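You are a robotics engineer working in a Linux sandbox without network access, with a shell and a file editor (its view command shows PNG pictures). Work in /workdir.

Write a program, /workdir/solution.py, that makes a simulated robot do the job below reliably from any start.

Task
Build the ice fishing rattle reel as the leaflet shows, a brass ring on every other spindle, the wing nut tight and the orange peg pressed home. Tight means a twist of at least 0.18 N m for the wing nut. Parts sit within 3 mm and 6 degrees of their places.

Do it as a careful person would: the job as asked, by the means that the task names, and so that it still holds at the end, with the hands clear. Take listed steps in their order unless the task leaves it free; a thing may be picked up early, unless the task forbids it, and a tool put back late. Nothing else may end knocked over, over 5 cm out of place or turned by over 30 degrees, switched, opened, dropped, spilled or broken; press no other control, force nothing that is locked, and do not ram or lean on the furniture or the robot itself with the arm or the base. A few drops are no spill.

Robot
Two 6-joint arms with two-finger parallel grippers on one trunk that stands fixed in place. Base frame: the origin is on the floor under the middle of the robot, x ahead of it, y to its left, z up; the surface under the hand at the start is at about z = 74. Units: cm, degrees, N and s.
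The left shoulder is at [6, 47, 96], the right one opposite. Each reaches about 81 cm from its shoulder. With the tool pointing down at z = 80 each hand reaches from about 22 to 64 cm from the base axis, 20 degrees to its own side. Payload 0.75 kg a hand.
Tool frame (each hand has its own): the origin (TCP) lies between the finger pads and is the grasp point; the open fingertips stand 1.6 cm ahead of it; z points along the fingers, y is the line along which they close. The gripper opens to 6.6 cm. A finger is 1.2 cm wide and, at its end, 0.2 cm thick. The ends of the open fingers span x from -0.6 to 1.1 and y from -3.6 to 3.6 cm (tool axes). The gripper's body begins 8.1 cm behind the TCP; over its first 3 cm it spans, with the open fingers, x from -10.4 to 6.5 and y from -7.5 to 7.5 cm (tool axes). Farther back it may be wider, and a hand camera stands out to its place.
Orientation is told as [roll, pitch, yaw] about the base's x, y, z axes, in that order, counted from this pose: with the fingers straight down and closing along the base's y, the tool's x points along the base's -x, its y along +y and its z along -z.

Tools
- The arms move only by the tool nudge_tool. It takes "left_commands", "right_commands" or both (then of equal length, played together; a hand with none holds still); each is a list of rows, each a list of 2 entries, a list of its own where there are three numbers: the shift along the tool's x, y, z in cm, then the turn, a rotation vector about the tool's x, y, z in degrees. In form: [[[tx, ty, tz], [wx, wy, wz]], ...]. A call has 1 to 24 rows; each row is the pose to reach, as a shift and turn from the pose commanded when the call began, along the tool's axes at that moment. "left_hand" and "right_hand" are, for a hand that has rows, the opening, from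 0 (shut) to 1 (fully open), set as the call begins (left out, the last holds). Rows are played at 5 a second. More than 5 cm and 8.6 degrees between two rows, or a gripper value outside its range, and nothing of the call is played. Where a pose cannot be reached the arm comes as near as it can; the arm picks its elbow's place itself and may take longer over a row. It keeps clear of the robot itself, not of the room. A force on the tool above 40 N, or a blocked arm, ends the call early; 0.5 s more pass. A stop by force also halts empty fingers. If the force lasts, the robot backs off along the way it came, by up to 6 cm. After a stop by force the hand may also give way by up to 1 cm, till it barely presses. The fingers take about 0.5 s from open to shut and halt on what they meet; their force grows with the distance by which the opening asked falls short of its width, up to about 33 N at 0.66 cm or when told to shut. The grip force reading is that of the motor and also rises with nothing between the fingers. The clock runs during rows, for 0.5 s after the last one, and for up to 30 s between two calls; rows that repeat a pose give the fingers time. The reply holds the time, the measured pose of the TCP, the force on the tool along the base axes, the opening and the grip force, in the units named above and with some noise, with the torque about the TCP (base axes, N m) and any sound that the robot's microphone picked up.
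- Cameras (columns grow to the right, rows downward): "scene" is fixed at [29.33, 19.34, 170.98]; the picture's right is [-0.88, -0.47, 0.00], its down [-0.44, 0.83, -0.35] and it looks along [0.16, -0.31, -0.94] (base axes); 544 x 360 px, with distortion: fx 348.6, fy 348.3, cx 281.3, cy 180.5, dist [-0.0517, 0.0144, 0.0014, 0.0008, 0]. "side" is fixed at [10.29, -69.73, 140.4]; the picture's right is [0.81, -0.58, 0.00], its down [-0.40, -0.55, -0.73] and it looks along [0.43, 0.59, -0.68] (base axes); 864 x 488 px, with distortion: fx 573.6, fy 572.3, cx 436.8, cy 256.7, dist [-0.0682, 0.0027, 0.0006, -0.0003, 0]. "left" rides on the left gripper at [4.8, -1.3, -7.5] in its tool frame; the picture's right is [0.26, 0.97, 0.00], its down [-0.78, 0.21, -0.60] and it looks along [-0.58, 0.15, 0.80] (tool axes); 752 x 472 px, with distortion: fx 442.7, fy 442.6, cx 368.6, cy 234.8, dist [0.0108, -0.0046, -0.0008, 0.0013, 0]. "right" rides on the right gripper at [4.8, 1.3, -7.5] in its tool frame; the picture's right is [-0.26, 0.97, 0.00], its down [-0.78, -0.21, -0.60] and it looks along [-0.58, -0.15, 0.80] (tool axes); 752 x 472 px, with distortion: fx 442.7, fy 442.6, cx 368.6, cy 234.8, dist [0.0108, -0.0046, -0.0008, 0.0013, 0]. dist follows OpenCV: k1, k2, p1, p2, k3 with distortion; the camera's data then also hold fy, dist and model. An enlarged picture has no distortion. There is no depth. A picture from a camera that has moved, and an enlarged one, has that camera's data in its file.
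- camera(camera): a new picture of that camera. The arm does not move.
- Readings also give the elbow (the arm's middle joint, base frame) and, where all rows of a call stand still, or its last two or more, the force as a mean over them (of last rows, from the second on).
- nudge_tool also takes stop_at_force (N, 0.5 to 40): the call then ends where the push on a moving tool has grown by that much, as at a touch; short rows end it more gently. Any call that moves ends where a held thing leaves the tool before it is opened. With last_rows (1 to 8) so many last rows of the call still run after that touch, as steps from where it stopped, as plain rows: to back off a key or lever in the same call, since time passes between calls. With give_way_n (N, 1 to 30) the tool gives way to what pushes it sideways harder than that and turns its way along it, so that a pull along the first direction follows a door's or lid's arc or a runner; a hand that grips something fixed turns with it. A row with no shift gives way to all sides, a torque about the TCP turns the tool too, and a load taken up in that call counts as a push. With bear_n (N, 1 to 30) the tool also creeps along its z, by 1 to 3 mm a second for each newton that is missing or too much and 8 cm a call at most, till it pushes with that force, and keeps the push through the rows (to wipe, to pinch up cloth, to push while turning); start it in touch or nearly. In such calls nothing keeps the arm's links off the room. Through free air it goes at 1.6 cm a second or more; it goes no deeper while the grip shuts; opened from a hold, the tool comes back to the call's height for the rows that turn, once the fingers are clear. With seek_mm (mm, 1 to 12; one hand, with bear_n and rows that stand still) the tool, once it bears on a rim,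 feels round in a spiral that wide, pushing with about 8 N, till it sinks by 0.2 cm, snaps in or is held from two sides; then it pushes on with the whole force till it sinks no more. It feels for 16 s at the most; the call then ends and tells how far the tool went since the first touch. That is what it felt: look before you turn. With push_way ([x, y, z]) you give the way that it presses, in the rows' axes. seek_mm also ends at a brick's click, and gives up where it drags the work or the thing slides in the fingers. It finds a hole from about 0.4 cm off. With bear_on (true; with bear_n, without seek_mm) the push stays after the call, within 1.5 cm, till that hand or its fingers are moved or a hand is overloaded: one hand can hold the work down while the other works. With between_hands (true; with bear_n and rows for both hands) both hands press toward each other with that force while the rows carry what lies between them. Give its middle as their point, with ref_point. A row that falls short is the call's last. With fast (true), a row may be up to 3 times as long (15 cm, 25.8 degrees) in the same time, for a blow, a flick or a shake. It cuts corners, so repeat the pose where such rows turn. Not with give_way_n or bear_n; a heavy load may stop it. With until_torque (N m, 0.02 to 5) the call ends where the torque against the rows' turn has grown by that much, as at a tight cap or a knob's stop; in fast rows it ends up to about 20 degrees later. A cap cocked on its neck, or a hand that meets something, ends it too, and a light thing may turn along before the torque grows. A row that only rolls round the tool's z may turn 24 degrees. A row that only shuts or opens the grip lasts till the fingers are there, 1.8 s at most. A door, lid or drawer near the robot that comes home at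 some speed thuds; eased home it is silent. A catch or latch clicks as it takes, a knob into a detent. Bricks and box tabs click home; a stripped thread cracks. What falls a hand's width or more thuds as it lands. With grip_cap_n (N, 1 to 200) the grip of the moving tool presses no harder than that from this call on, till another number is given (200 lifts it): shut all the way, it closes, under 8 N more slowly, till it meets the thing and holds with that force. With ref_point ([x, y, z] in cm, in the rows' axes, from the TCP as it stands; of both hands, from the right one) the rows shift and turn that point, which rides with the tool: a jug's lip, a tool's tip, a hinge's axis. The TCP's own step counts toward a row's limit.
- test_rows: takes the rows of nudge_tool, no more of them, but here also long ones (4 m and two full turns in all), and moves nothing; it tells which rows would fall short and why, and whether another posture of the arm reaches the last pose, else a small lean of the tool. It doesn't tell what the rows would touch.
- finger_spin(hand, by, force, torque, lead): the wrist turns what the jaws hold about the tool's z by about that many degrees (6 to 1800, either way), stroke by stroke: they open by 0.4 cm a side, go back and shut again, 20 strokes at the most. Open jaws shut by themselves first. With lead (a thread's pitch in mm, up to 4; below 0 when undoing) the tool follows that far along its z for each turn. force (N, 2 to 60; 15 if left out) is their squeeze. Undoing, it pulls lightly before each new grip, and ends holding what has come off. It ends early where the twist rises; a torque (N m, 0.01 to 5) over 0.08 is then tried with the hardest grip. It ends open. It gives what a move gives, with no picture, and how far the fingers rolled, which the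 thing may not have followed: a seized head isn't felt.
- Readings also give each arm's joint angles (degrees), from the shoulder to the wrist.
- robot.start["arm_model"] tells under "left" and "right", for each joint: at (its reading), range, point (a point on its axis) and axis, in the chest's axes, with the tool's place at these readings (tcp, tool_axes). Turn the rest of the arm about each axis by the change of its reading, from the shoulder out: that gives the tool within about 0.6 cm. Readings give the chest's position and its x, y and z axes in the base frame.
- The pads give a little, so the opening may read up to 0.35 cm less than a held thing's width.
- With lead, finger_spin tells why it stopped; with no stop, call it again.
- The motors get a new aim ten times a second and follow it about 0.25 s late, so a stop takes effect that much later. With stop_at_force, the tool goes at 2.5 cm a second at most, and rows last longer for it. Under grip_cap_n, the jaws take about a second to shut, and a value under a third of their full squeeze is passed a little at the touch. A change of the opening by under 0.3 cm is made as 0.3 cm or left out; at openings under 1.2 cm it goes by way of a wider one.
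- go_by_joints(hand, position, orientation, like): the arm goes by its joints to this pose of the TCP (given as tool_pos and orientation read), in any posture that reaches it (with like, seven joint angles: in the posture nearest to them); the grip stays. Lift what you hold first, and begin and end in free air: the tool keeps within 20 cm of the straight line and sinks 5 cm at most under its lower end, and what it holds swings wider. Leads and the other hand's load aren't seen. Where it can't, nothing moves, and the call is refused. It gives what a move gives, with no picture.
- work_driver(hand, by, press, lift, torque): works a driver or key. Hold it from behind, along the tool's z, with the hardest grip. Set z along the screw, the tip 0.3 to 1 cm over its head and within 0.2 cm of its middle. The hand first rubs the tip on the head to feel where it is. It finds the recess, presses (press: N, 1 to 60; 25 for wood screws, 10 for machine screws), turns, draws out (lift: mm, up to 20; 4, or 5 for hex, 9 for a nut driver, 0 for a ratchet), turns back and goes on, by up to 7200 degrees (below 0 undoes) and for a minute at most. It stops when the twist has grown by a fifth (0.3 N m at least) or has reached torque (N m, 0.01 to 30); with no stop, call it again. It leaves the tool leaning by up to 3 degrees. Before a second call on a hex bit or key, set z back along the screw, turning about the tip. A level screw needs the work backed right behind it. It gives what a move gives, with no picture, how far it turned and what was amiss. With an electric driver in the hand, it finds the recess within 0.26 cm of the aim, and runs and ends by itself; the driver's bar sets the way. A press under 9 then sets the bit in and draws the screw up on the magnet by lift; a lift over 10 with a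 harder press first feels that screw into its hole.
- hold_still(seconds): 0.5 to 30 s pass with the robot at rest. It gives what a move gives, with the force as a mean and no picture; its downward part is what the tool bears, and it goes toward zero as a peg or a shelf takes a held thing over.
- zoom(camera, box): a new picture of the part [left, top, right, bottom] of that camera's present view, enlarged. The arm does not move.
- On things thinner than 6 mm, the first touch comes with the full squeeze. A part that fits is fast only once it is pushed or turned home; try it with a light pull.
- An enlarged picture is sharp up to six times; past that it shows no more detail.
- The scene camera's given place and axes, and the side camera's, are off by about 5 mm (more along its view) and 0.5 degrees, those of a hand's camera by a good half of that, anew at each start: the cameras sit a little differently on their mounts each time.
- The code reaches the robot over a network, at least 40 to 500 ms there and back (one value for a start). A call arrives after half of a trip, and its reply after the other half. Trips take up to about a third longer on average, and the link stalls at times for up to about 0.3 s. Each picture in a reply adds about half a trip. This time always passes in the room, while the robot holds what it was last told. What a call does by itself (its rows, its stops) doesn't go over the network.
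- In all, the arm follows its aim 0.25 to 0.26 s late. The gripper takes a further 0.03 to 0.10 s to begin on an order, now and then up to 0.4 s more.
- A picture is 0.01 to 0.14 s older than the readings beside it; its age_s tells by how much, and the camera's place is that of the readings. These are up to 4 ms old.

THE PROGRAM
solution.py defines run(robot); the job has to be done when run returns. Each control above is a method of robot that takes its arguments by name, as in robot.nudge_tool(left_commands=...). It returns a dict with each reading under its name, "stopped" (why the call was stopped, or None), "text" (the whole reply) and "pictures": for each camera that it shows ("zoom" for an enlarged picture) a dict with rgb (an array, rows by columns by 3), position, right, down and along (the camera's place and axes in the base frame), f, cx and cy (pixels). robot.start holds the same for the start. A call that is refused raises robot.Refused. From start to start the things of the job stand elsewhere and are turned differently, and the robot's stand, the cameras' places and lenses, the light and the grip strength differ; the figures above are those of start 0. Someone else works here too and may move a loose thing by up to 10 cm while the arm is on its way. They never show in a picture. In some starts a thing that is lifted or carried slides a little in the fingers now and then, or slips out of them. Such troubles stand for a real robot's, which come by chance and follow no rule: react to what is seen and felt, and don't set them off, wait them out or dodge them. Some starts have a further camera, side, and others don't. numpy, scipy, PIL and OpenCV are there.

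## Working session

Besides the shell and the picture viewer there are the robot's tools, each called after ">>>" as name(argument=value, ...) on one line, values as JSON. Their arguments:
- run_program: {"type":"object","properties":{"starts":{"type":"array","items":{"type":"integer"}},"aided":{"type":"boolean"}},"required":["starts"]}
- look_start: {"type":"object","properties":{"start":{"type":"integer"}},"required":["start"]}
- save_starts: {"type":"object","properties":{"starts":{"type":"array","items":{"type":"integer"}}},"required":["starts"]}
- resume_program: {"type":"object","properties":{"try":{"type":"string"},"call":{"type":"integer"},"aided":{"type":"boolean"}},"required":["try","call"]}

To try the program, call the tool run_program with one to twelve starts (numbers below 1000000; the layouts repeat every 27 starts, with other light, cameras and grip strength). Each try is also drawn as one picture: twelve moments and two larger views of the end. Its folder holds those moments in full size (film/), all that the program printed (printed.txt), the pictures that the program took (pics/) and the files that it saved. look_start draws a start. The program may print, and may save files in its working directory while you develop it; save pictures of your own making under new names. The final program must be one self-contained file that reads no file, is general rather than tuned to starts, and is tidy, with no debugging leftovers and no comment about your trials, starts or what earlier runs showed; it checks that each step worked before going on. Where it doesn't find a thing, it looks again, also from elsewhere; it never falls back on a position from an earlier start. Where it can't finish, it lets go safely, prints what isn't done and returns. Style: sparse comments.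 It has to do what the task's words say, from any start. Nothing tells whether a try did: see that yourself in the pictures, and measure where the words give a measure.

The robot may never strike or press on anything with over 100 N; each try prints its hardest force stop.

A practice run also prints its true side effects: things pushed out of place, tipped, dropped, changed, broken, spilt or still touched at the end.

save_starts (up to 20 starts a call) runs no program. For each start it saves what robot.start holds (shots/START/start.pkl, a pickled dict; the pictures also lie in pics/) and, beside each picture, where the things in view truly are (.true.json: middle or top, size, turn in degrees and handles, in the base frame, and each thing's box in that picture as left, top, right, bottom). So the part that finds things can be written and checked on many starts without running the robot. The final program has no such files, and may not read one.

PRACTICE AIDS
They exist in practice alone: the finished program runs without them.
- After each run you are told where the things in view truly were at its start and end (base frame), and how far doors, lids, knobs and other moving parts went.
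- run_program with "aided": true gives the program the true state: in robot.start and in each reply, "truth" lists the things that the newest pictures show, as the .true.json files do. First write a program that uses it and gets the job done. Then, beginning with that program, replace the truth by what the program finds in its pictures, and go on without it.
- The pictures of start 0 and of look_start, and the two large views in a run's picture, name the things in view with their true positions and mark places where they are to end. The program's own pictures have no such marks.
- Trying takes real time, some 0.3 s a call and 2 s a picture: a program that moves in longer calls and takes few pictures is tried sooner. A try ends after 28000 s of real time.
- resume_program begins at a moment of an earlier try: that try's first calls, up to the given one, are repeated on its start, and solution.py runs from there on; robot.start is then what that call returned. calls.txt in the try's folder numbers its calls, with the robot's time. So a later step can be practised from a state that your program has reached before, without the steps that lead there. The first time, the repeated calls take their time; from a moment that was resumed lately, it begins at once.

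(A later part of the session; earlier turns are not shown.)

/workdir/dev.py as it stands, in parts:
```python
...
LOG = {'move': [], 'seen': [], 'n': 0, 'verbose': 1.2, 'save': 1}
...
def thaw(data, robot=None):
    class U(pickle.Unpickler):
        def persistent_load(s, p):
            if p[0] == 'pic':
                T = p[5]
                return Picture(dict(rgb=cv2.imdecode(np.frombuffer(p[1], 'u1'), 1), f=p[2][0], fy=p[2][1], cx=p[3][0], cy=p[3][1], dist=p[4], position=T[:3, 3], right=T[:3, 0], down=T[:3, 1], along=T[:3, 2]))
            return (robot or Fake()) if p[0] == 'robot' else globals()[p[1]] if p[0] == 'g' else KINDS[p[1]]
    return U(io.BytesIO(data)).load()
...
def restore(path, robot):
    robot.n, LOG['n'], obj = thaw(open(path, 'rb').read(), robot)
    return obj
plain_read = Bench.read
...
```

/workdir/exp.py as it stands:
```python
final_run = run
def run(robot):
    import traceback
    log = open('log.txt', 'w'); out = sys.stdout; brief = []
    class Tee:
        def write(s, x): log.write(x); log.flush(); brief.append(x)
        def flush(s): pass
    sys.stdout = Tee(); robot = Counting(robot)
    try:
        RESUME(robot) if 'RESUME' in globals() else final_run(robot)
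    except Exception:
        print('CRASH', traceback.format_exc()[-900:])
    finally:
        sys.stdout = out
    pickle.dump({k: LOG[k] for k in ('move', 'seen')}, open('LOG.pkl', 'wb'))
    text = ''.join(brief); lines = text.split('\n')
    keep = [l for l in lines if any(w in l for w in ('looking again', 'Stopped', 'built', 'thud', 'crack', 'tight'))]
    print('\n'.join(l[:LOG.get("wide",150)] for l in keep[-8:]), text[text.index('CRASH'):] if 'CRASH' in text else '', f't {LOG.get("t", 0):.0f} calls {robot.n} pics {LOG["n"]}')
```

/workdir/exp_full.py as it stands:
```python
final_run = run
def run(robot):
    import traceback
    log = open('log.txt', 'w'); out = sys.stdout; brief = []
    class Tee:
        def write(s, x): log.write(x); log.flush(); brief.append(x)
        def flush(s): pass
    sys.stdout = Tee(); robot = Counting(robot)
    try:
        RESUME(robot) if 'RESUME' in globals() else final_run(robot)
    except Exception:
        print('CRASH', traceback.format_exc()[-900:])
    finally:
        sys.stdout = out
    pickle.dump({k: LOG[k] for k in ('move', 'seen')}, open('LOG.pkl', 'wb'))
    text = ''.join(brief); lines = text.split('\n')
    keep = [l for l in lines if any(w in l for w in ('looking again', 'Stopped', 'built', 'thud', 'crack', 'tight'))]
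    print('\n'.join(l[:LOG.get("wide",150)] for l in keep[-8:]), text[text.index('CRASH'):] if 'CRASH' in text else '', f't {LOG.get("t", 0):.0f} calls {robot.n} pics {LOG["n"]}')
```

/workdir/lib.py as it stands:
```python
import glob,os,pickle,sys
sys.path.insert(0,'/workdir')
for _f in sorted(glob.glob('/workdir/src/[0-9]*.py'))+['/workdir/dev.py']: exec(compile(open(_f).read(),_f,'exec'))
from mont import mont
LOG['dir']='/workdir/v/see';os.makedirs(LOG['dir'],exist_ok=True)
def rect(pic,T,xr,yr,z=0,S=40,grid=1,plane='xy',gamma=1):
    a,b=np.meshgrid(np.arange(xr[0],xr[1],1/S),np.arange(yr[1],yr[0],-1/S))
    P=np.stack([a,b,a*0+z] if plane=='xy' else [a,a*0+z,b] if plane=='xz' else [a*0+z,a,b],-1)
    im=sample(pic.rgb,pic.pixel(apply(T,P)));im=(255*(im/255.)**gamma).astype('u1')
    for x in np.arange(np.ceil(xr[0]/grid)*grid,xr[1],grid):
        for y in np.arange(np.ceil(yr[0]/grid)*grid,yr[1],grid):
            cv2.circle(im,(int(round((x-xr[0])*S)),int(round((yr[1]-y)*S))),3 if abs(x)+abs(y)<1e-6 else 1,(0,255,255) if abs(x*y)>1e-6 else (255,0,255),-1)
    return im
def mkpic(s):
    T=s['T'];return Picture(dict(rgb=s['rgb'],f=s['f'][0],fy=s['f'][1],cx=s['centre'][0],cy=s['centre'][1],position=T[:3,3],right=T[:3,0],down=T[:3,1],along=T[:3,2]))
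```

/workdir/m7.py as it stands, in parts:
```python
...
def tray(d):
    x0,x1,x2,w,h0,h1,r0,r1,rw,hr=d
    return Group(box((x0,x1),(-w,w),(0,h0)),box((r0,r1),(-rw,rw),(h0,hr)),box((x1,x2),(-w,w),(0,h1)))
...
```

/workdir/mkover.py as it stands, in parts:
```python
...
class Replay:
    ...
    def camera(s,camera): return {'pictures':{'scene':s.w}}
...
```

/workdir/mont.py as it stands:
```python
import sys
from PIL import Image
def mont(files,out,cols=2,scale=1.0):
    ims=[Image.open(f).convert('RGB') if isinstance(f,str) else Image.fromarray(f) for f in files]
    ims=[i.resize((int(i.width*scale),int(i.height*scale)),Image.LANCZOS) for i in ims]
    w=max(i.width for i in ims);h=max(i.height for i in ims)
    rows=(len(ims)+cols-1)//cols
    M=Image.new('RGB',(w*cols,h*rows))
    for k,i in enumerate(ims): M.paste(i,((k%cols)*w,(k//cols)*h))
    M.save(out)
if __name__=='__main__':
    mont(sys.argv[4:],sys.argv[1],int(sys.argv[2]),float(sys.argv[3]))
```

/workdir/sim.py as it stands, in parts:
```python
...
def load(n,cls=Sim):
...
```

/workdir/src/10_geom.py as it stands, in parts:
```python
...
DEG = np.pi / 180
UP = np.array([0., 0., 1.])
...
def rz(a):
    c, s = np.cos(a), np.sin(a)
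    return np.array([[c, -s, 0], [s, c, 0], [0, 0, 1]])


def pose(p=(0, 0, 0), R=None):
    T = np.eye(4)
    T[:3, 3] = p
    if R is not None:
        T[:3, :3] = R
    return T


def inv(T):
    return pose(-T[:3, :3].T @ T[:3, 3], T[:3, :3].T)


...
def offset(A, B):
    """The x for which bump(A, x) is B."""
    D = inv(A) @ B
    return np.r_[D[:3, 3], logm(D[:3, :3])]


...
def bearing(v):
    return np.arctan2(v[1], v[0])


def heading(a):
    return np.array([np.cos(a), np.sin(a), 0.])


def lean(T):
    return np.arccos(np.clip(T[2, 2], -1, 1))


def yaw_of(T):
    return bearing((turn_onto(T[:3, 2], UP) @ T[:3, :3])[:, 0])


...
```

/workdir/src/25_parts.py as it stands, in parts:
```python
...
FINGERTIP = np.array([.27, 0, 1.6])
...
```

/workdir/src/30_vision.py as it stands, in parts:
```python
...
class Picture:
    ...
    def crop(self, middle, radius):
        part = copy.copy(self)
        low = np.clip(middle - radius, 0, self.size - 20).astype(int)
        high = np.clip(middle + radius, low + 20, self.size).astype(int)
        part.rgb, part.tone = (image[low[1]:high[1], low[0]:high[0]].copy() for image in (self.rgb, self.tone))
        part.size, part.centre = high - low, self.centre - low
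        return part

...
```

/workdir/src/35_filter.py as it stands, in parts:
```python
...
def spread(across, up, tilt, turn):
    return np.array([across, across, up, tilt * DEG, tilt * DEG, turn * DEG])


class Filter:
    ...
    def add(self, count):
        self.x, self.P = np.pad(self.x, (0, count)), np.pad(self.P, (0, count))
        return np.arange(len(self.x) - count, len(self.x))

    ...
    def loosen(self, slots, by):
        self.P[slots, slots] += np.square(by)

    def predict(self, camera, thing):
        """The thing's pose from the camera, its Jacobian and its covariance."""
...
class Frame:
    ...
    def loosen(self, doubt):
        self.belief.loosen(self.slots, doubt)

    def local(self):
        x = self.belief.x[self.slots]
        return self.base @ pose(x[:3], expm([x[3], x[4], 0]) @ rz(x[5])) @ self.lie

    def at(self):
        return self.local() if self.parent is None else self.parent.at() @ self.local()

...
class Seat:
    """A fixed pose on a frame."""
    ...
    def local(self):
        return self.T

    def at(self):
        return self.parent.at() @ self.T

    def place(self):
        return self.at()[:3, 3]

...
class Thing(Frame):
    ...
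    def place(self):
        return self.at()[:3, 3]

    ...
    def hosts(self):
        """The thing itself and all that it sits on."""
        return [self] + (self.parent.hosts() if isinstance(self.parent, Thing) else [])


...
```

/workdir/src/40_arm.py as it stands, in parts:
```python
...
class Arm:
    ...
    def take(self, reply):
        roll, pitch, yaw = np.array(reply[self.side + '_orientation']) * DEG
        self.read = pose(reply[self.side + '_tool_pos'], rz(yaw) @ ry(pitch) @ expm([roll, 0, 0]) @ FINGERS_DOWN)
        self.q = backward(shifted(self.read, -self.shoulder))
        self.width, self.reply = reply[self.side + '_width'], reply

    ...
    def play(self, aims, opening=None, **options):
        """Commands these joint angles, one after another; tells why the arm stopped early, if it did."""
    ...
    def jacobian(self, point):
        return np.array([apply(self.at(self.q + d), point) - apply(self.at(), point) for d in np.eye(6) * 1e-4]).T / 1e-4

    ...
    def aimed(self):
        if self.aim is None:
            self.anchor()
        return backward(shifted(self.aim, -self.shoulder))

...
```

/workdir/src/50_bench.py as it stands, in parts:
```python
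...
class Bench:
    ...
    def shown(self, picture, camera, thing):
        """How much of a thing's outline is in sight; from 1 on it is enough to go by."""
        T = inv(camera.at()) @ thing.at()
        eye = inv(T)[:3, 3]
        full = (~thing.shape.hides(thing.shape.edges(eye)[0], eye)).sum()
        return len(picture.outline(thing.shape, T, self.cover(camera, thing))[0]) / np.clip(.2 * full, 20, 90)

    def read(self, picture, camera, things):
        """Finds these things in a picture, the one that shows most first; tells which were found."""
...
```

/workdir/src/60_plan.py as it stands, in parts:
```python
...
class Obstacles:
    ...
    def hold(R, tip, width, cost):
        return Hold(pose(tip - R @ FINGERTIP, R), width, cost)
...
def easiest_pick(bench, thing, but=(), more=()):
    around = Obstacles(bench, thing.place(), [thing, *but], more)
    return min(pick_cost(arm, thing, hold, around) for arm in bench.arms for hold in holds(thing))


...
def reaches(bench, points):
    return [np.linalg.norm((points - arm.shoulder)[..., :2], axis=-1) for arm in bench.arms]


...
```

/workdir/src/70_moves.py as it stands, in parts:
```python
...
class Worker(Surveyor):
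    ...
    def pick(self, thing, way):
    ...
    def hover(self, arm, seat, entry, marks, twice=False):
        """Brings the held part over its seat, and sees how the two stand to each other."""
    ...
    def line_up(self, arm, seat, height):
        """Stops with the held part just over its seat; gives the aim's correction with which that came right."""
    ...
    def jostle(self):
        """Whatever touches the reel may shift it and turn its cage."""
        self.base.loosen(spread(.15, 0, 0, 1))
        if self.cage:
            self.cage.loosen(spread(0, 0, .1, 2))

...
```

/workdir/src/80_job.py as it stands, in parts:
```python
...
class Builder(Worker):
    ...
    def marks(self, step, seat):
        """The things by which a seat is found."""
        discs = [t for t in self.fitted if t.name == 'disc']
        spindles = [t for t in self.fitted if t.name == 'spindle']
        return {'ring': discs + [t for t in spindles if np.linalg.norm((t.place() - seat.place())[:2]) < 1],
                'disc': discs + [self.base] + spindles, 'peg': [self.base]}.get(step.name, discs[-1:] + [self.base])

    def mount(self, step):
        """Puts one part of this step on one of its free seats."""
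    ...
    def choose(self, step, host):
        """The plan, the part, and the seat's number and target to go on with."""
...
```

View /workdir/v/a.jpg

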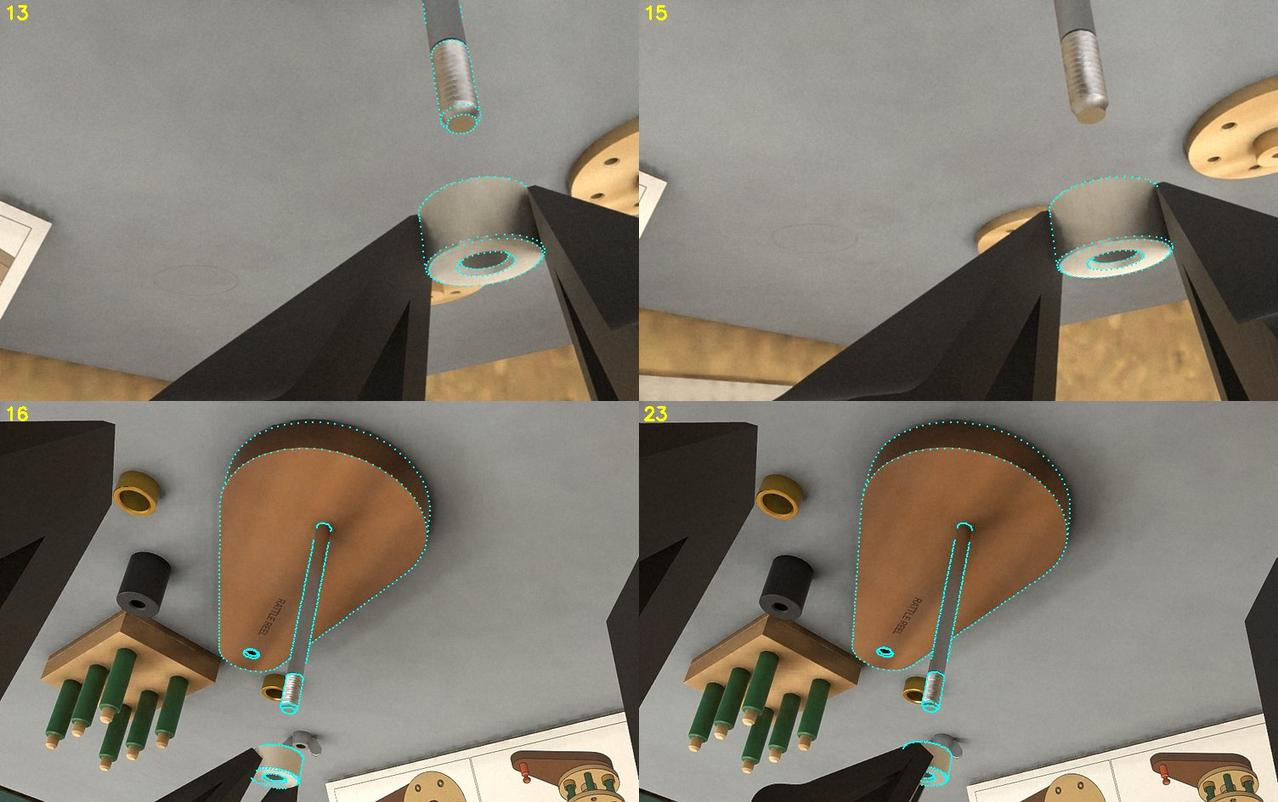

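```bash
cd /workdir && cat redo.py; cat c1.py | head -20; cat > t1.py <<'E'
from c1 import *
import glob
for s in (304,305,302):
  fs=sorted(glob.glob(f'runs/044_start{s}/ck_*.pkl'),key=lambda f:int(f.split('_')[-1][:-4]))
  for f in [fs[i] for i in (1,2,3,4,8,13,14)]:
    n,pic,b=thaw(open(f,'rb').read())
    a=b.arms[0];x=b.belief.x[a.slots];sd=np.sqrt(np.diag(b.belief.P))[a.slots]
    print(s,n,x[:10]/DEG,x[10:],'sd',sd[1:3]/DEG,sd[10], 'cam',b.belief.x[a.camera.slots][:3])
E
python t1.py
```

```text
from lib import *
LOG['verbose']=float(sys.argv[2]) if len(sys.argv)>2 else 1.3
b,pic,cam,things=thaw(open(sys.argv[1],'rb').read())
plain=sight
def sight(*a,**k):
    r=plain(*a,**k);print('      base',b.base.place(),round(yaw_of(b.base.at())/DEG,1),'cage',b.cage and round(yaw_of(b.cage.at())/DEG,1));return r
print(plain_read(b,pic,cam,things))
from lib import *
def ld(n):
    s=pickle.load(open(f'over/{n}.pkl','rb'));T=s['T']
    return Picture(dict(rgb=s['rgb'],f=s['f'][0],cx=s['centre'][0],cy=s['centre'][1],position=T[:3,3],right=T[:3,0],down=T[:3,1],along=T[:3,2]))
NS=sorted(int(f[5:-4]) for f in glob.glob('over/[0-9]*.pkl'))
if __name__=='__main__':
  stats={};crops=[]
  for n in NS:
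    pic=ld(n);L=np.log(cv2.GaussianBlur(pic.rgb,(0,0),.8).astype('f4')+6)
    tab=np.median(L[200:650,300:1100].reshape(-1,3),0);c=L-tab
    small=cv2.resize(pic.rgb,None,fx=.125,fy=.125,interpolation=cv2.INTER_AREA)
    bg=np.log(cv2.resize(cv2.medianBlur(small,31),tuple(pic.size)).astype('f4')+6)
    F=np.dstack([c[...,0]-c[...,1],c[...,0]-c[...,2],(L-bg).mean(2)])
    print(n,np.exp(tab)-6,pic.T[:3,3],round(pic.floor(),2))
    for t in truth(n%27):
        nm=t['name'].split()[1];cc=np.array(t['centre']);a=t['yaw']*DEG
        if nm=='arm': cc=cc-5.85*heading(a);nm='reel arm'
        T=inv(pic.T)@upright(cc[0],cc[1],t['foot_top_z'][0],a);sh=KINDS[nm].shape
        S=np.diag(spread(.8,.02,.1,2)**2);r=pic.search(sh,[T],Group(),20)
        if not r: continue
304 23 [ 1.16  0.06  0.09 -3.01  1.22  5.95 -0.21  0.01  0.23  0.06] [ 0.01  0.08  0.   -0.08] sd [0.5  0.61] 0.18055330430364946 cam [0.13 0.7  0.23]
304 52 [ 1.41  0.02  0.17 -2.96  1.34  6.1  -0.36 -0.12  0.35 -0.16] [-0.04  0.11  0.04 -0.05] sd [0.47 0.55] 0.1700849645046233 cam [0.15 0.71 0.23]
304 129 [ 1.48 -0.28  0.45 -2.85  1.33  6.15 -0.   -0.24  0.38 -0.52] [-0.06  0.14  0.07 -0.12] sd [0.32 0.5 ] 0.1647829224893336 cam [0.16 0.71 0.23]
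304 149 [ 1.45 -0.55  0.27 -2.78  1.49  6.05  0.07 -0.12  0.43 -0.61] [-0.13  0.16 -0.01 -0.03] sd [0.27 0.36] 0.1408890842269591 cam [0.16 0.73 0.23]
304 210 [ 1.19 -0.06  0.06 -2.62  1.4   5.84 -0.39 -0.16 -0.53 -0.61] [-0.11  0.16  0.02 -0.07] sd [0.22 0.23] 0.13838237104004295 cam [0.16 0.74 0.23]
304 277 [ 1.21 -0.21  0.2  -2.66  1.31  5.84 -0.29 -0.11 -0.4  -0.52] [-0.03  0.15  0.02 -0.01] sd [0.2  0.15] 0.1123417711812922 cam [0.16 0.74 0.23]
304 292 [ 1.24 -0.25  0.21 -2.67  1.33  5.82 -0.27 -0.12 -0.29 -0.49] [0.   0.16 0.02 0.03] sd [0.19 0.15] 0.11171411347921585 cam [0.16 0.74 0.23]
305 22 [ 1.42  0.97 -0.85 -2.28  2.28  0.96 -0.35 -0.26 -0.24 -0.07] [ 0.04 -0.03  0.   -0.04] sd [0.51 0.61] 0.18015653183816918 cam [-0.15 -0.21  0.14]
305 67 [ 1.75  0.92 -0.72 -2.36  2.35  1.22 -0.35 -0.18  0.17 -0.33] [ 0.06 -0.04  0.03 -0.09] sd [0.48 0.55] 0.17693148434801606 cam [-0.14 -0.21  0.14]
305 88 [ 1.58  0.57  0.2  -2.37  1.92  0.85 -0.24 -0.54 -0.43 -0.24] [ 0.17 -0.03  0.05 -0.09] sd [0.39 0.36] 0.14988647514874656 cam [-0.15 -0.2   0.13]
305 105 [ 1.52  0.23  0.45 -2.36  2.02  0.78 -0.23 -0.57 -0.16 -0.44] [ 0.08 -0.    0.03 -0.04] sd [0.36 0.32] 0.14677717672782475 cam [-0.15 -0.2   0.14]
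305 165 [ 1.74 -0.54  0.63 -2.46  2.05  0.65  0.34 -0.38  0.06 -0.19] [ 0.04  0.01 -0.05  0.07] sd [0.27 0.22] 0.13973989301636122 cam [-0.17 -0.2   0.14]
305 227 [ 1.59 -0.83  0.96 -2.45  1.96  0.61  0.56 -0.49  0.04 -0.09] [ 0.03  0.02 -0.05  0.03] sd [0.26 0.2 ] 0.1385023855754717 cam [-0.18 -0.2   0.14]
305 241 [ 1.6  -0.85  0.97 -2.45  1.97  0.61  0.58 -0.5   0.04 -0.09] [ 0.03  0.03 -0.05  0.04] sd [0.26 0.2 ] 0.13843129444346747 cam [-0.18 -0.2   0.14]
302 22 [ 0.57  0.78 -0.67 -0.53  1.27 -1.81 -0.12 -0.2  -0.07  0.23] [ 0.05 -0.01 -0.02 -0.07] sd [0.51 0.61] 0.1803824914130974 cam [-0.29  0.08 -0.11]
302 46 [ 0.59  0.7  -0.65 -0.49  1.49 -1.73 -0.18 -0.29 -0.05 -0.11] [ 0.01  0.03 -0.03  0.  ] sd [0.45 0.55] 0.16874901428120717 cam [-0.29  0.08 -0.11]
302 67 [ 0.45  0.26  0.01 -0.5   1.18 -1.9  -0.04 -0.37 -0.19 -0.07] [0.07 0.01 0.01 0.08] sd [0.36 0.35] 0.14652690443187188 cam [-0.29  0.09 -0.11]
302 84 [ 0.41  0.24  0.11 -0.5   1.12 -1.87 -0.07 -0.39 -0.18 -0.03] [0.12 0.01 0.02 0.11] sd [0.34 0.34] 0.13960014143813776 cam [-0.29  0.09 -0.11]
302 147 [ 0.38  0.03  0.26 -0.53  1.06 -2.06 -0.05 -0.29 -0.14 -0.03] [0.1  0.02 0.01 0.14] sd [0.24 0.2 ] 0.12944762079044048 cam [-0.3   0.09 -0.11]
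302 213 [ 0.29  0.08  0.25 -0.53  1.06 -2.05 -0.06 -0.31 -0.17 -0.04] [0.11 0.02 0.   0.13] sd [0.22 0.18] 0.1265805974510225 cam [-0.3   0.09 -0.11]
302 235 [ 0.27  0.08  0.24 -0.53  1.07 -2.05 -0.06 -0.3  -0.17 -0.04] [0.11 0.02 0.   0.14] sd [0.22 0.18] 0.12604964259572246 cam [-0.3   0.09 -0.11]
```

```bash
cd /workdir && ls runs/044_start304/pre*; cat > t2.py <<'E'
from lib import *
LOG['verbose']=3;LOG['save']=0
b,pic,cam,things=thaw(open('runs/044_start304/pre064.pkl','rb').read())
d=things[0];print(d.place(),yaw_of(d.at())/DEG, cam.parent.side, cam.parent.q/DEG)
T,H,S=b.belief.predict(cam,d);print(T[:3,3],np.sqrt(np.diag(S)))
print(plain_read(b,pic,cam,things))
d.loosen(spread(.5,1,2,5));print(plain_read(b,pic,cam,things),d.place(),lean(d.at())/DEG,yaw_of(d.at())/DEG)
E
python t2.py
```

```text
runs/044_start304/pre029.pkl
runs/044_start304/pre041.pkl
runs/044_start304/pre060.pkl
runs/044_start304/pre061.pkl
runs/044_start304/pre062.pkl
runs/044_start304/pre063.pkl
runs/044_start304/pre064.pkl
runs/044_start304/pre065.pkl
runs/044_start304/pre066.pkl
runs/044_start304/pre067.pkl
runs/044_start304/pre068.pkl
runs/044_start304/pre069.pkl
runs/044_start304/pre070.pkl
runs/044_start304/pre071.pkl
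[47.81 42.81 74.  ] 50.475292941878294 left [-10.36  15.47 111.44   9.68  43.63 -40.17]
[-0.04 -8.25 17.94] [0.06 0.07 0.03 0.   0.   0.01]
     cand disc (np.float64(0.4263959390862944), np.float64(0.94752797996166), array([ 0.  , -0.05,  0.01,  0.  , -0.  ,  0.  ])) [-0.09 -8.23 17.95]
     cand disc (np.float64(0.42470389170896783), np.float64(0.9556934933626701), array([ 0.  , -0.05,  0.01,  0.  , -0.  ,  0.  ])) [-0.09 -8.23 17.95]
  [1] MISS disc share 0.43 odd 0.9
     cand disc (np.float64(0.40439932318104904), np.float64(0.25210561024990047), array([ 0.03, -0.08,  0.01, -0.  , -0.  , -0.01])) [-0.11 -8.21 17.97]
     cand disc (np.float64(0.4027072758037225), np.float64(0.4685851761329705), array([ 0.03, -0.07,  0.01, -0.  , -0.  ,  0.06])) [-0.1  -8.21 17.97]
     cand disc (np.float64(0.40609137055837563), np.float64(0.5330015827157131), array([ 0.02, -0.08,  0.01, -0.  , -0.  , -0.07])) [-0.11 -8.21 17.97]
     cand disc (np.float64(0.3345323741007194), np.float64(0.727566662333887), array([ 0.01, -0.06,  0.01,  0.  , -0.  , -0.  ])) [-0.1  -8.23 17.95]
  [1] MISS disc share 0.41 odd 0.5
[np.False_]
     cand disc (np.float64(0.8620102214650767), np.float64(0.4143730880751839), array([-0.12, -0.06,  0.24, -0.01, -0.  ,  0.03])) [-0.14 -8.16 17.71]
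     cand disc (np.float64(0.8620102214650767), np.float64(0.41440188270710854), array([-0.12, -0.06,  0.24, -0.01, -0.  ,  0.03])) [-0.14 -8.16 17.71]
     cand disc (np.float64(0.858603066439523), np.float64(0.4967975303576623), array([-0.13, -0.06,  0.24, -0.01, -0.  , -0.04])) [-0.14 -8.16 17.71]
     cand disc (np.float64(0.858603066439523), np.float64(0.49681688931664414), array([-0.13, -0.06,  0.24, -0.01, -0.  , -0.04])) [-0.14 -8.16 17.71]
  [1] seen disc share 0.86 odd 0.4 [-0.12 -0.06  0.24] [-0.44 -0.28  1.51]
[np.True_] [47.78 42.68 74.23] 0.5239977074060636 50.17879423414392
```

```bash
cd /workdir && cat > t3.py <<'E'
from lib import *
# refit the pick views of loose things with a loose height prior: how far is the height off?
import re
for d in sorted(glob.glob('runs/044_*')):
    L=pickle.load(open(d+'/LOG.pkl','rb'))['seen']
    fs=sorted(glob.glob(d+'/ck_*.pkl'),key=lambda f:int(f.split('_')[-1][:-4]))
    n,pic,b=thaw(open(fs[-1],'rb').read());out=[];first=set()
    for s in L:
        if s['name'] in('disc','spacer','sleeve','ring') and not s['held'] and s['slot'] not in first:
            first.add(s['slot']);arm=b.arms[s['side']=='right']
            W=arm.at(s['q'])@arm.camera.local()@s['T']
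            out.append(f"{s['name'][:2]}{s['side'][0]} {W[2,3]-74:.2f}/{s['odd']:.0f}/{s['share']:.2f}")
    odd=np.array([s['odd'] for s in L]);print(d[-3:],*out,'| odd',np.percentile(odd,[50,90]))
E
python t3.py; grep -E "disc|spacer" runs/044_start304/log.txt | grep -E "MOUNT|seen|MISS" | head -8
```

```text
300 spl -0.01/4/0.83 dil -0.03/3/0.77 sll 0.01/1/0.84 ril -0.02/2/0.74 rir 0.02/1/0.74 rir 0.02/4/0.78 dil -0.00/2/0.60 | odd [0.86 3.11]
301 rir 0.00/2/0.84 spr -0.02/3/0.83 dil -0.03/1/0.88 sll 0.02/1/0.87 rir -0.01/0/0.81 ril 0.01/2/0.79 dil -0.00/0/0.89 | odd [1.02 3.7 ]
302 spl 0.03/4/0.86 dil -0.01/2/0.77 sll 0.01/3/0.84 rir 0.02/2/0.81 rir -0.01/3/0.77 rir 0.01/1/0.78 dil -0.01/1/0.84 | odd [0.96 4.23]
303 sll 0.01/1/0.88 spl 0.01/3/0.80 dil -0.03/4/0.84 ril 0.01/0/0.75 ril 0.01/1/0.71 rir 0.03/3/0.59 dil -0.01/2/0.82 | odd [1.28 6.19]
304 spr 0.06/5/0.91 dil 0.02/6/0.82 sll 0.01/19/0.86 ril -0.01/2/0.78 ril 0.01/1/0.75 rir -0.01/4/0.80 | odd [1.33 4.23]
305 spl 0.09/1/0.83 dil -0.01/12/0.78 sll 0.01/2/0.92 rir -0.02/7/0.74 rir 0.01/4/0.72 rir -0.01/2/0.78 dil -0.01/8/0.87 | odd [1.17 4.65]
306 ril -0.03/24/0.80 spl -0.00/2/0.78 dil -0.03/9/0.88 sll 0.01/4/0.75 rir -0.00/3/0.68 rir 0.02/2/0.66 dil 0.02/3/0.82 | odd [1.   4.42]
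307 spl 0.03/8/0.81 dil -0.01/8/0.89 sll -0.01/9/0.77 rir 0.03/11/0.75 rir -0.00/4/0.75 ril -0.00/0/0.78 dil 0.00/1/0.86 | odd [1.48 7.11]
308 rir 0.01/1/0.82 spl 0.02/10/0.79 dil -0.00/0/0.77 sll -0.02/2/0.75 ril 0.00/0/0.75 rir -0.02/1/0.71 dil -0.01/1/0.82 | odd [0.95 3.45]
MOUNT spacer (47,-34) r tilt 35 w 2.2 drop 1 cost 1.8
MOUNT spacer (48,-34) r tilt 35 w 2.2 drop 1 cost 1.8
MOUNT disc (27,34) l tilt 20 w 3 drop 1.2 cost 1.4
  [41] MISS disc share 0.53 odd 26.5
MOUNT disc (48,43) l tilt 10 w 3 drop 0 cost 0.3
  [60] MISS disc share 0.45 odd 3.3
  [60] MISS disc share 0.46 odd 0.5
  [61] MISS disc share 0.37 odd 1.2
```

```bash
cd /workdir && cat > t4.py <<'E'
from lib import *
LOG['save']=0
for s,name in ((303,'wing nut'),(308,'washer')):
    fs=sorted(glob.glob(f'runs/044_start{s}/ck_*.pkl'),key=lambda f:int(f.split('_')[-1][:-4]))
    n,pic,b=thaw(open(fs[-1],'rb').read());t=b.parts[name][0]
    print(s,n,t.place(),yaw_of(t.at())/DEG,'base',b.base.place(),reaches(b,t.place()),'tray',b.tray.place(),yaw_of(b.tray.at())/DEG,'pick',easiest_pick(b,t),'without reel',easiest_pick(b,t,but=[x for x in b.things if b.base in x.hosts()]))
    print([l for l in open(f'runs/044_start{s}/log.txt') if 'SITE' in l or 'SHIFT' in l])
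E
python t4.py; python - <<'E'
from PIL import Image
a=[Image.open(f'/workdir/runs/044_start{s}/over2.jpg').crop((250,200,1150,814)) for s in (303,308)]
M=Image.new('RGB',(1800,614));M.paste(a[0],(0,0));M.paste(a[1],(900,0));M.resize((1260,430)).save('/workdir/v/a.jpg')
E
```

```text
303 274 [20.47 -0.54 74.  ] 108.50976791551743 base [36.99  9.67 73.97] [np.float64(49.6974300934639), np.float64(48.65618369699987)] tray [ 23.   -14.26  74.01] -65.1430672174713 pick inf without reel inf
['SITE [36.48  8.7 ] -94 from [36.48  8.7 ] -94 cost 1.0\n', 'SHIFT sleeve (24,3) l tilt 20 w 2.6 drop 0 cost 0.7 to [46.82 38.  ]\n']
308 242 [25.87  6.15 76.  ] -74.94205224975104 base [38.86  8.09 73.99] [np.float64(45.42701402911417), np.float64(56.745124394074296)] tray [25.87  6.15 74.  ] -74.94205224975104 pick inf without reel 1.415532336480291
['SITE [39.18  8.  ] -106 from [43.04 29.98] -91 cost 5.4\n', 'SHIFT ring (37,-2) r tilt 10 w 2.3 drop 0 cost 0.3 to [ 42.18 -24.  ]\n']
```

View /workdir/v/a.jpg

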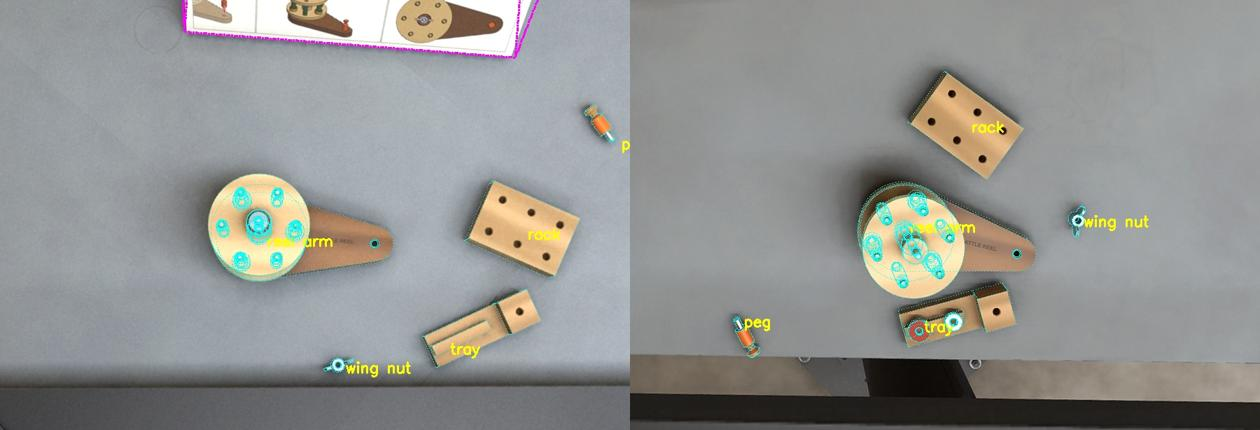

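```bash
cd /workdir && for d in runs/044_*; do echo -n "${d: -3}: "; grep -E "enter " $d/log.txt | awk '{ if ($3>0 || $4>0.3) printf "%s%s:%s ", substr($2,1,3),$3,$4 }'; echo; done; grep -E -A60 "disc slipped" runs/044_start300/log.txt | grep -v -E "^\s+(land|gripped|stroke)" | cut -c1-120 | head -50; grep -h "tight" runs/044_start301/log.txt
```

```text
300: dis0:0.83 dis1:0.94 dis2:0.89 dis3:0.92 dis4:0.91 
301: spi0:0.39 spi0:0.56 spi1:0.15 peg0:0.59 
302: rin0:0.62 rin1:0.1 peg0:0.83 
303: col0:0.66 col1:0.19 
304: spa0:0.9 spa1:0.82 spa2:0.88 spa3:0.87 spa4:0.97 sle0:0.67 sle1:-0.08 
305: spa0:0.77 spa1:0.1 sle0:0.69 sle1:0.12 peg0:0.88 peg1:0.87 peg2:0.92 peg3:0.53 
306: spi0:0.32 peg0:0.79 peg1:0.46 
307: col0:0.58 col1:0.56 col2:0.76 col3:0.8 col4:0.77 col0:0.82 col1:0.53 
308: 
the disc slipped out of the fingers; looking again
STOCK lost: []
MOUNT disc (48,37) l tilt 10 w 3 drop 0 cost 0.4
  [52] MISS spindle share 0.37 odd 0.5
  [52] MISS spindle share 0.49 odd 3.4
  lower 4.70 [-0.01 -0.19 -0.04]
  lower 5.90 [ 0.05 -0.12 -0.32]
  lower 4.70 [0.13 0.1  0.11]
  lower 3.35 [0.01 0.07 0.04]
  enter disc 0 0.04
  lower 1.40 [0.03 0.06 0.03]
  lower 0.00 [ 0.03 -0.02  0.48]
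  [53] seen spindle share 0.54 odd 1.0 [-0.02  0.01  0.03] [-0.12 -0.25  0.13]
  seated disc [ 0.02 -0.01  0.46] [ 1.4  -3.38  0.6 ]
the disc is not down on its seat; looking again
STOCK lost: []
MOUNT disc (32,6) l tilt 20 w 3 drop 0 cost 0.3
  [56] MISS spindle share 0.42 odd 0.7
  [56] MISS spindle share 0.42 odd 1.6
  lower 4.70 [ 0.15  0.04 -0.06]
  lower 3.35 [ 0.05  0.08 -0.14]
  enter disc 0 -0.14
  lower 1.40 [ 0.09  0.1  -0.2 ]
  lower 0.00 [0.12 0.06 0.42]
  seated disc [ 0.02 -0.01  0.46] [ 1.88 -3.48  0.53]
the disc is not down on its seat; looking again
STOCK lost: []
MOUNT disc (32,6) r tilt 20 w 3 drop 0 cost 0.3
  [60] MISS spindle share 0.42 odd 1.2
  lower 4.70 [0.04 0.11 0.09]
  lower 3.35 [0.17 0.35 0.83]
  enter disc 0 0.83
  lower 5.80 [-0.02 -0.08 -0.57]
  lower 4.70 [ 0.06  0.08 -0.37]
  lower 3.35 [0.08 0.32 0.94]
  enter disc 1 0.94
  lower 5.80 [-0.1   0.05 -0.37]
  lower 4.70 [ 0.04  0.02 -0.06]
  lower 3.35 [0.19 0.3  0.89]
  enter disc 2 0.89
  lower 5.80 [-0.04 -0.   -0.27]
  lower 4.70 [ 0.05  0.09 -0.2 ]
  lower 3.35 [0.17 0.36 0.92]
  enter disc 3 0.92
  lower 5.80 [ 0.11 -0.03 -0.09]
  lower 4.70 [ 0.    0.07 -0.09]
  lower 3.35 [0.19 0.47 0.91]
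  enter disc 4 0.91
  lower 5.80 [-0.02  0.1  -0.12]
the disc did not go on; looking again
  tight [0.18, 0.06, 0.2, 0.2, 0.23, 0.1, 0.12, 0.14, 0.12, 0.17, 0.13, 0.19, 0.17, 0.18, 0.2, 0.18, 0.2, 0.16, 0.2, 0.18, 0.22, 0.21, 0.23, 0.22, 0.24, 0.21, 0.2, 0.47, 0.61]
```

```bash
cd /workdir && cat mk.sh; python - <<'E'
import json,glob
f=glob.glob('/workdir/shots/7/pics/*scene*.true.json')[0]
print(json.load(open(f))['things'][1])
E
cat > exp_e.py <<'E'
def RESUME(robot):
    b=restore('/workdir/runs/044_start304/ck_52.pkl',robot)
    plain=Worker.lower
    def lower(self,arm,seat,height,step,bias=0.,**o):
        m=plain(self,arm,seat,height,step,bias,**o)
        if height<seat_entry+.6:
            r=robot.camera(camera='scene');tr={t['name']:t for t in r['truth']}
            a,p=tr['reel arm'],tr.get('nylon spacer')
            ax=np.array(a['centre'])-5.85*heading(a['yaw']*DEG)
            print('TRUE',round(height,2),'est',m,'true',(np.array(p['centre'])-ax)[:2] if p else None,p and p['centre'][2],'axle',ax[:2],a['yaw'])
        return m
    Worker.lower=lower
    global seat_entry;seat_entry=11
    b.mount(b.todo[0])
E
cat exp_e.py exp_full.py > exp.py; sed -i "s/'crack', 'tight'))/'crack', 'tight', 'TRUE'))/; s/keep\[-8:\]/keep[-LOG.get('keep',8):]/" exp_full.py; (echo "LOG['keep']=30"; cat exp_e.py exp_full.py) > exp.py; ./mk.sh
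```

```text
#!/bin/bash
cd /workdir; cat src/[0-9]*.py dev.py ${1:-exp.py} > solution.py; python -m py_compile solution.py && echo ok
{'name': 'nylon spacer', 'centre': [22.5, 9.4, 74.6], 'size': [2.2, 2.2, 1.2], 'yaw': -77.0, 'tilt': 0, 'foot_top_z': [74.0, 75.2], 'box': [287, 261, 297, 271]}
ok
```

>>> resume_program(try="044_start304", call=52, aided=true)

```text
start 304: the program ran to its end; ended at 232 s after 52 calls; force stops 0; side effects: rr spacer is still touched; picture: runs/045_start304/film.png
truly, at the start (base frame, cm): reel arm middle [47.4, 13.6, 80.5], turned -65.0 degrees; nylon spacer middle [22.5, 9.4, 74.6], turned -77.0 degrees; reel disc middle [27.8, 33.8, 75.2], turned 14.0 degrees; reel disc middle [48.2, 42.6, 75.2], turned -10.0 degrees; hub sleeve middle [32.7, -7.3, 75.6], turned 103.0 degrees; cage spindle middle [36.2, -14.6, 78.5], turned -89.0 degrees; cage spindle middle [40.6, -14.5, 78.5], turned -89.0 degrees; cage spindle middle [36.3, -18.6, 78.5], turned -89.0 degrees; cage spindle middle [40.7, -18.5, 78.5], turned -89.0 degrees; cage spindle middle [36.3, -22.6, 78.5], turned -89.0 degrees; cage spindle middle [40.7, -22.5, 78.5], turned -89.0 degrees; rattle ring middle [25.2, 19.4, 74.6], turned -157.0 degrees; rattle ring middle [47.1, -11.3, 74.6], turned 27.0 degrees; rattle ring middle [28.3, -1.7, 74.6], turned 72.0 degrees; drag washer middle [25.8, -8.7, 76.2], turned -89.0 degrees; steel collar middle [25.8, -13.2, 76.2], turned -89.0 degrees
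truly, at the end (base frame, cm): reel arm middle [37.4, 1.0, 80.5], turned -68.0 degrees; nylon spacer middle [35.2, 6.6, 89.0], turned -73.0 degrees; reel disc middle [27.8, 33.8, 75.2], turned 14.0 degrees; reel disc middle [48.2, 42.6, 75.2], turned -10.0 degrees; hub sleeve middle [32.7, -7.3, 75.6], turned 103.0 degrees; cage spindle middle [36.2, -14.6, 78.5], turned -89.0 degrees; cage spindle middle [40.6, -14.5, 78.5], turned -89.0 degrees; cage spindle middle [36.3, -18.6, 78.5], turned -89.0 degrees; cage spindle middle [40.7, -18.5, 78.5], turned -89.0 degrees; cage spindle middle [36.3, -22.6, 78.5], turned -89.0 degrees; cage spindle middle [40.7, -22.5, 78.5], turned -89.0 degrees; rattle ring middle [25.2, 19.4, 74.6], turned -157.0 degrees; rattle ring middle [47.1, -11.3, 74.6], turned 27.0 degrees; rattle ring middle [28.3, -1.7, 74.6], turned 72.0 degrees; drag washer middle [25.8, -8.7, 76.2], turned -89.0 degrees; steel collar middle [25.8, -13.2, 76.2], turned -89.0 degrees
TRUE 11.5 est [-0.13  0.09  0.09] true [-0.04  0.14] 88.2 axle [35.24  6.16] -64.0
TRUE 10.15 est [0.2  0.27 0.85] true [0.16 0.24] 87.6 axle [35.34  6.16] -64.0
TRUE 11.5 est [ 0.05 -0.02 -0.06] true [ 0.17 -0.  ] 88.0 axle [35.23  6.2 ] -65.0
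TRUE 10.15 est [0.14 0.19 0.88] true [0.27 0.1 ] 87.6 axle [35.23  6.3 ] -65.0
TRUE 11.5 est [ 0.1  -0.    0.12] true [0.09 0.22] 88.1 axle [35.21  6.38] -67.0
TRUE 10.15 est [0.09 0.16 0.82] true [0.09 0.32] 87.5 axle [35.21  6.38] -67.0
TRUE 11.5 est [0.11 0.04 0.1 ] true [0.09 0.32] 88.1 axle [35.21  6.38] -67.0
TRUE 10.15 est [0.21 0.13 0.96] true [0.09 0.18] 87.6 axle [35.21  6.52] -68.0
TRUE 11.5 est [0.02 0.06 0.04] true [-0.01  0.28] 88.0 axle [35.21  6.42] -68.0
TRUE 10.15 est [0.18 0.1  0.93] true [0.09 0.18] 87.6 axle [35.21  6.52] -68.0 CRASH Traceback (most recent call last):
  File "solution.py", line 2013, in run
    RESUME(robot) if 'RESUME' in globals() else final_run(robot)
    ~~~~~~^^^^^^^
  File "solution.py", line 2003, in RESUME
    b.mount(b.todo[0])
    ~~~~~~~^^^^^^^^^^^
  File "solution.py", line 1694, in mount
    self.enter(arm, seat, step.entry, min(step.entry - way.drop + .05, .85), marks)
    ~~~~~~~~~~^^^^^^^^^^^^^^^^^^^^^^^^^^^^^^^^^^^^^^^^^^^^^^^^^^^^^^^^^^^^^^^^^^^^^
  File "solution.py", line 1483, in enter
    raise Trouble(f'the {arm.load.name} did not go on')
<run_path>.Trouble: the spacer did not go on

 t 232 calls 104 pics 20
```

```bash
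cd /workdir && ls runs/045_start304 | tr '\n' ' '; grep -v -E "^\s+(land|gripped|stroke)" runs/045_start304/log.txt | cut -c1-110 | head -30; python - <<'E'
from PIL import Image
a=[Image.open(f'/workdir/runs/045_start304/see0{n}.jpg') for n in (16,18)]
M=Image.new('RGB',(1400,640))
for k,i in enumerate(a): M.paste(i.crop((240,312,415,472)).resize((700,640),Image.LANCZOS),(700*k,0))
M.save('/workdir/v/a.jpg')
E
```

```text
LOG.pkl calls.txt film film.png log.txt pics printed.txt see012.jpg see013.jpg see014.jpg see015.jpg see016.jpg see017.jpg see018.jpg see019.jpg see020.jpg solution.py MOUNT spacer (47,-34) r tilt 35 w 2.2 drop 1 cost 1.8
  lower 11.50 [-0.13  0.09  0.09]
TRUE 11.5 est [-0.13  0.09  0.09] true [-0.04  0.14] 88.2 axle [35.24  6.16] -64.0
  lower 10.15 [0.2  0.27 0.85]
TRUE 10.15 est [0.2  0.27 0.85] true [0.16 0.24] 87.6 axle [35.34  6.16] -64.0
  enter spacer 0 0.85
  lower 12.60 [-0.04 -0.02 -0.28]
  lower 11.50 [ 0.05 -0.02 -0.06]
TRUE 11.5 est [ 0.05 -0.02 -0.06] true [ 0.17 -0.  ] 88.0 axle [35.23  6.2 ] -65.0
  lower 10.15 [0.14 0.19 0.88]
TRUE 10.15 est [0.14 0.19 0.88] true [0.27 0.1 ] 87.6 axle [35.23  6.3 ] -65.0
  enter spacer 1 0.88
  lower 12.60 [-0.29  0.06 -0.17]
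  lower 11.50 [ 0.1  -0.    0.12]
TRUE 11.5 est [ 0.1  -0.    0.12] true [0.09 0.22] 88.1 axle [35.21  6.38] -67.0
  lower 10.15 [0.09 0.16 0.82]
TRUE 10.15 est [0.09 0.16 0.82] true [0.09 0.32] 87.5 axle [35.21  6.38] -67.0
  enter spacer 2 0.82
  lower 12.60 [ 0.01  0.01 -0.14]
  lower 11.50 [0.11 0.04 0.1 ]
TRUE 11.5 est [0.11 0.04 0.1 ] true [0.09 0.32] 88.1 axle [35.21  6.38] -67.0
  lower 10.15 [0.21 0.13 0.96]
TRUE 10.15 est [0.21 0.13 0.96] true [0.09 0.18] 87.6 axle [35.21  6.52] -68.0
  enter spacer 3 0.96
  lower 12.60 [-0.09 -0.07 -0.05]
  lower 11.50 [0.02 0.06 0.04]
TRUE 11.5 est [0.02 0.06 0.04] true [-0.01  0.28] 88.0 axle [35.21  6.42] -68.0
  lower 10.15 [0.18 0.1  0.93]
TRUE 10.15 est [0.18 0.1  0.93] true [0.09 0.18] 87.6 axle [35.21  6.52] -68.0
  enter spacer 4 0.93
```

View /workdir/v/a.jpg

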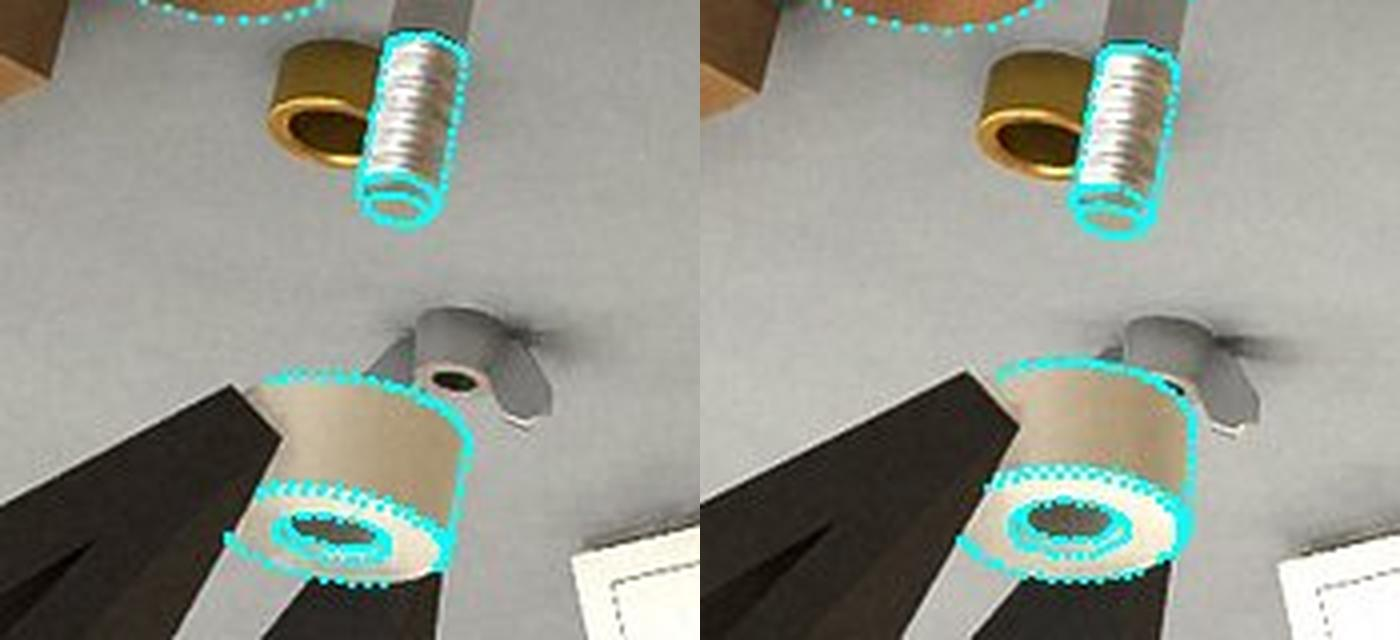

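```bash
cd /workdir && cat ed.py && cat > exp_e.py <<'E'
LOG['keep']=40;LOG['wide']=330
def RESUME(robot):
    b=restore('/workdir/runs/044_start304/ck_52.pkl',robot);step=b.todo[0]
    way,part,k,target=b.choose(step,b.base);arm=way.arm;seat=Seat(b.base,step.seats[k]@pose(R=rz(way.turn)));marks=b.marks(step,seat)
    b.pick(part,way)
    out=heading(bearing(seat.place()-arm.shoulder));side=np.cross(UP,out)
    for d,mode in ((.35*out,'seek'),(-.35*out,'seek'),(.35*side,'seek'),(-.35*side,'seek'),(.3*out,'sweep'),(.3*out+.12*side,'sweep'),(.3*out-.12*side,'sweep'),(.45*out,'sweep')):
        b.hover(arm,seat,11,marks,True);b0=b.base.place();r0=offset(inv(way.hold.T),part.local())
        bias=b.line_up(arm,seat,11.5)+d
        b.lower(arm,seat,12.3,.6,bias);m=b.lower(arm,seat,10.4 if mode=='sweep' else 10.8,.3,bias,free=False);t0=arm.reply['t']
        if mode=='seek':
            down=arm.aim[:3,:3].T@-UP
            arm.take(robot.nudge_tool(**{arm.side+'_commands':[[[0,0,0],[0,0,0]]]*2},bear_n=3,seek_mm=5,push_way=down.tolist()));arm.aim=None
            txt=[l for l in arm.reply['text'].split('\n') if not l.startswith(('left_','right_','chest','t:'))]
        else:
            q=arm.aimed();J=np.linalg.pinv(arm.jacobian(FINGERTIP));txt=[]
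            for k in range(3):
                arm.play([q+J@(-out*.15*(2*k+j)) for j in (1,2,2)]);txt.append(part.place()-seat.place()-11*UP)
        m2=part.place()-seat.place()-11*UP
        b.lower(arm,seat,13,.6,free=False);b.jostle();b.jostle();b.hover(arm,seat,11,marks,True)
        print('TRUE',mode,d[:2],'contact',m,'after',m2,'dt %.1f'%(0),'reel moved',(b.base.place()-b0)[:2],'turned',(offset(inv(way.hold.T),part.local())-r0)[3:]/DEG,*txt)
E
sed -i 's/np.clip(.2 \* full, 20, 90)/np.clip(.2 * full, 20, 45)/' src/50_bench.py; cat exp_e.py exp_full.py > exp.py; ./mk.sh
```

```text
def sub(path, old, new, cnt=1):
    path='/workdir/src/'+path if '/' not in path else path
    s=open(path).read()
    assert s.count(old)>=1, (path, old)
    assert cnt!=1 or s.count(old)==1, ('several', path, old)
    open(path,'w').write(s.replace(old,new))
def between(path, a, b, new):
    path='/workdir/src/'+path if '/' not in path else path
    s=open(path).read()
    assert s.count(a)==1, (path,a,s.count(a))
    i=s.index(a); j=s.index(b,i+1) if b else len(s)
    open(path,'w').write(s[:i]+new+s[j:])
ok
```

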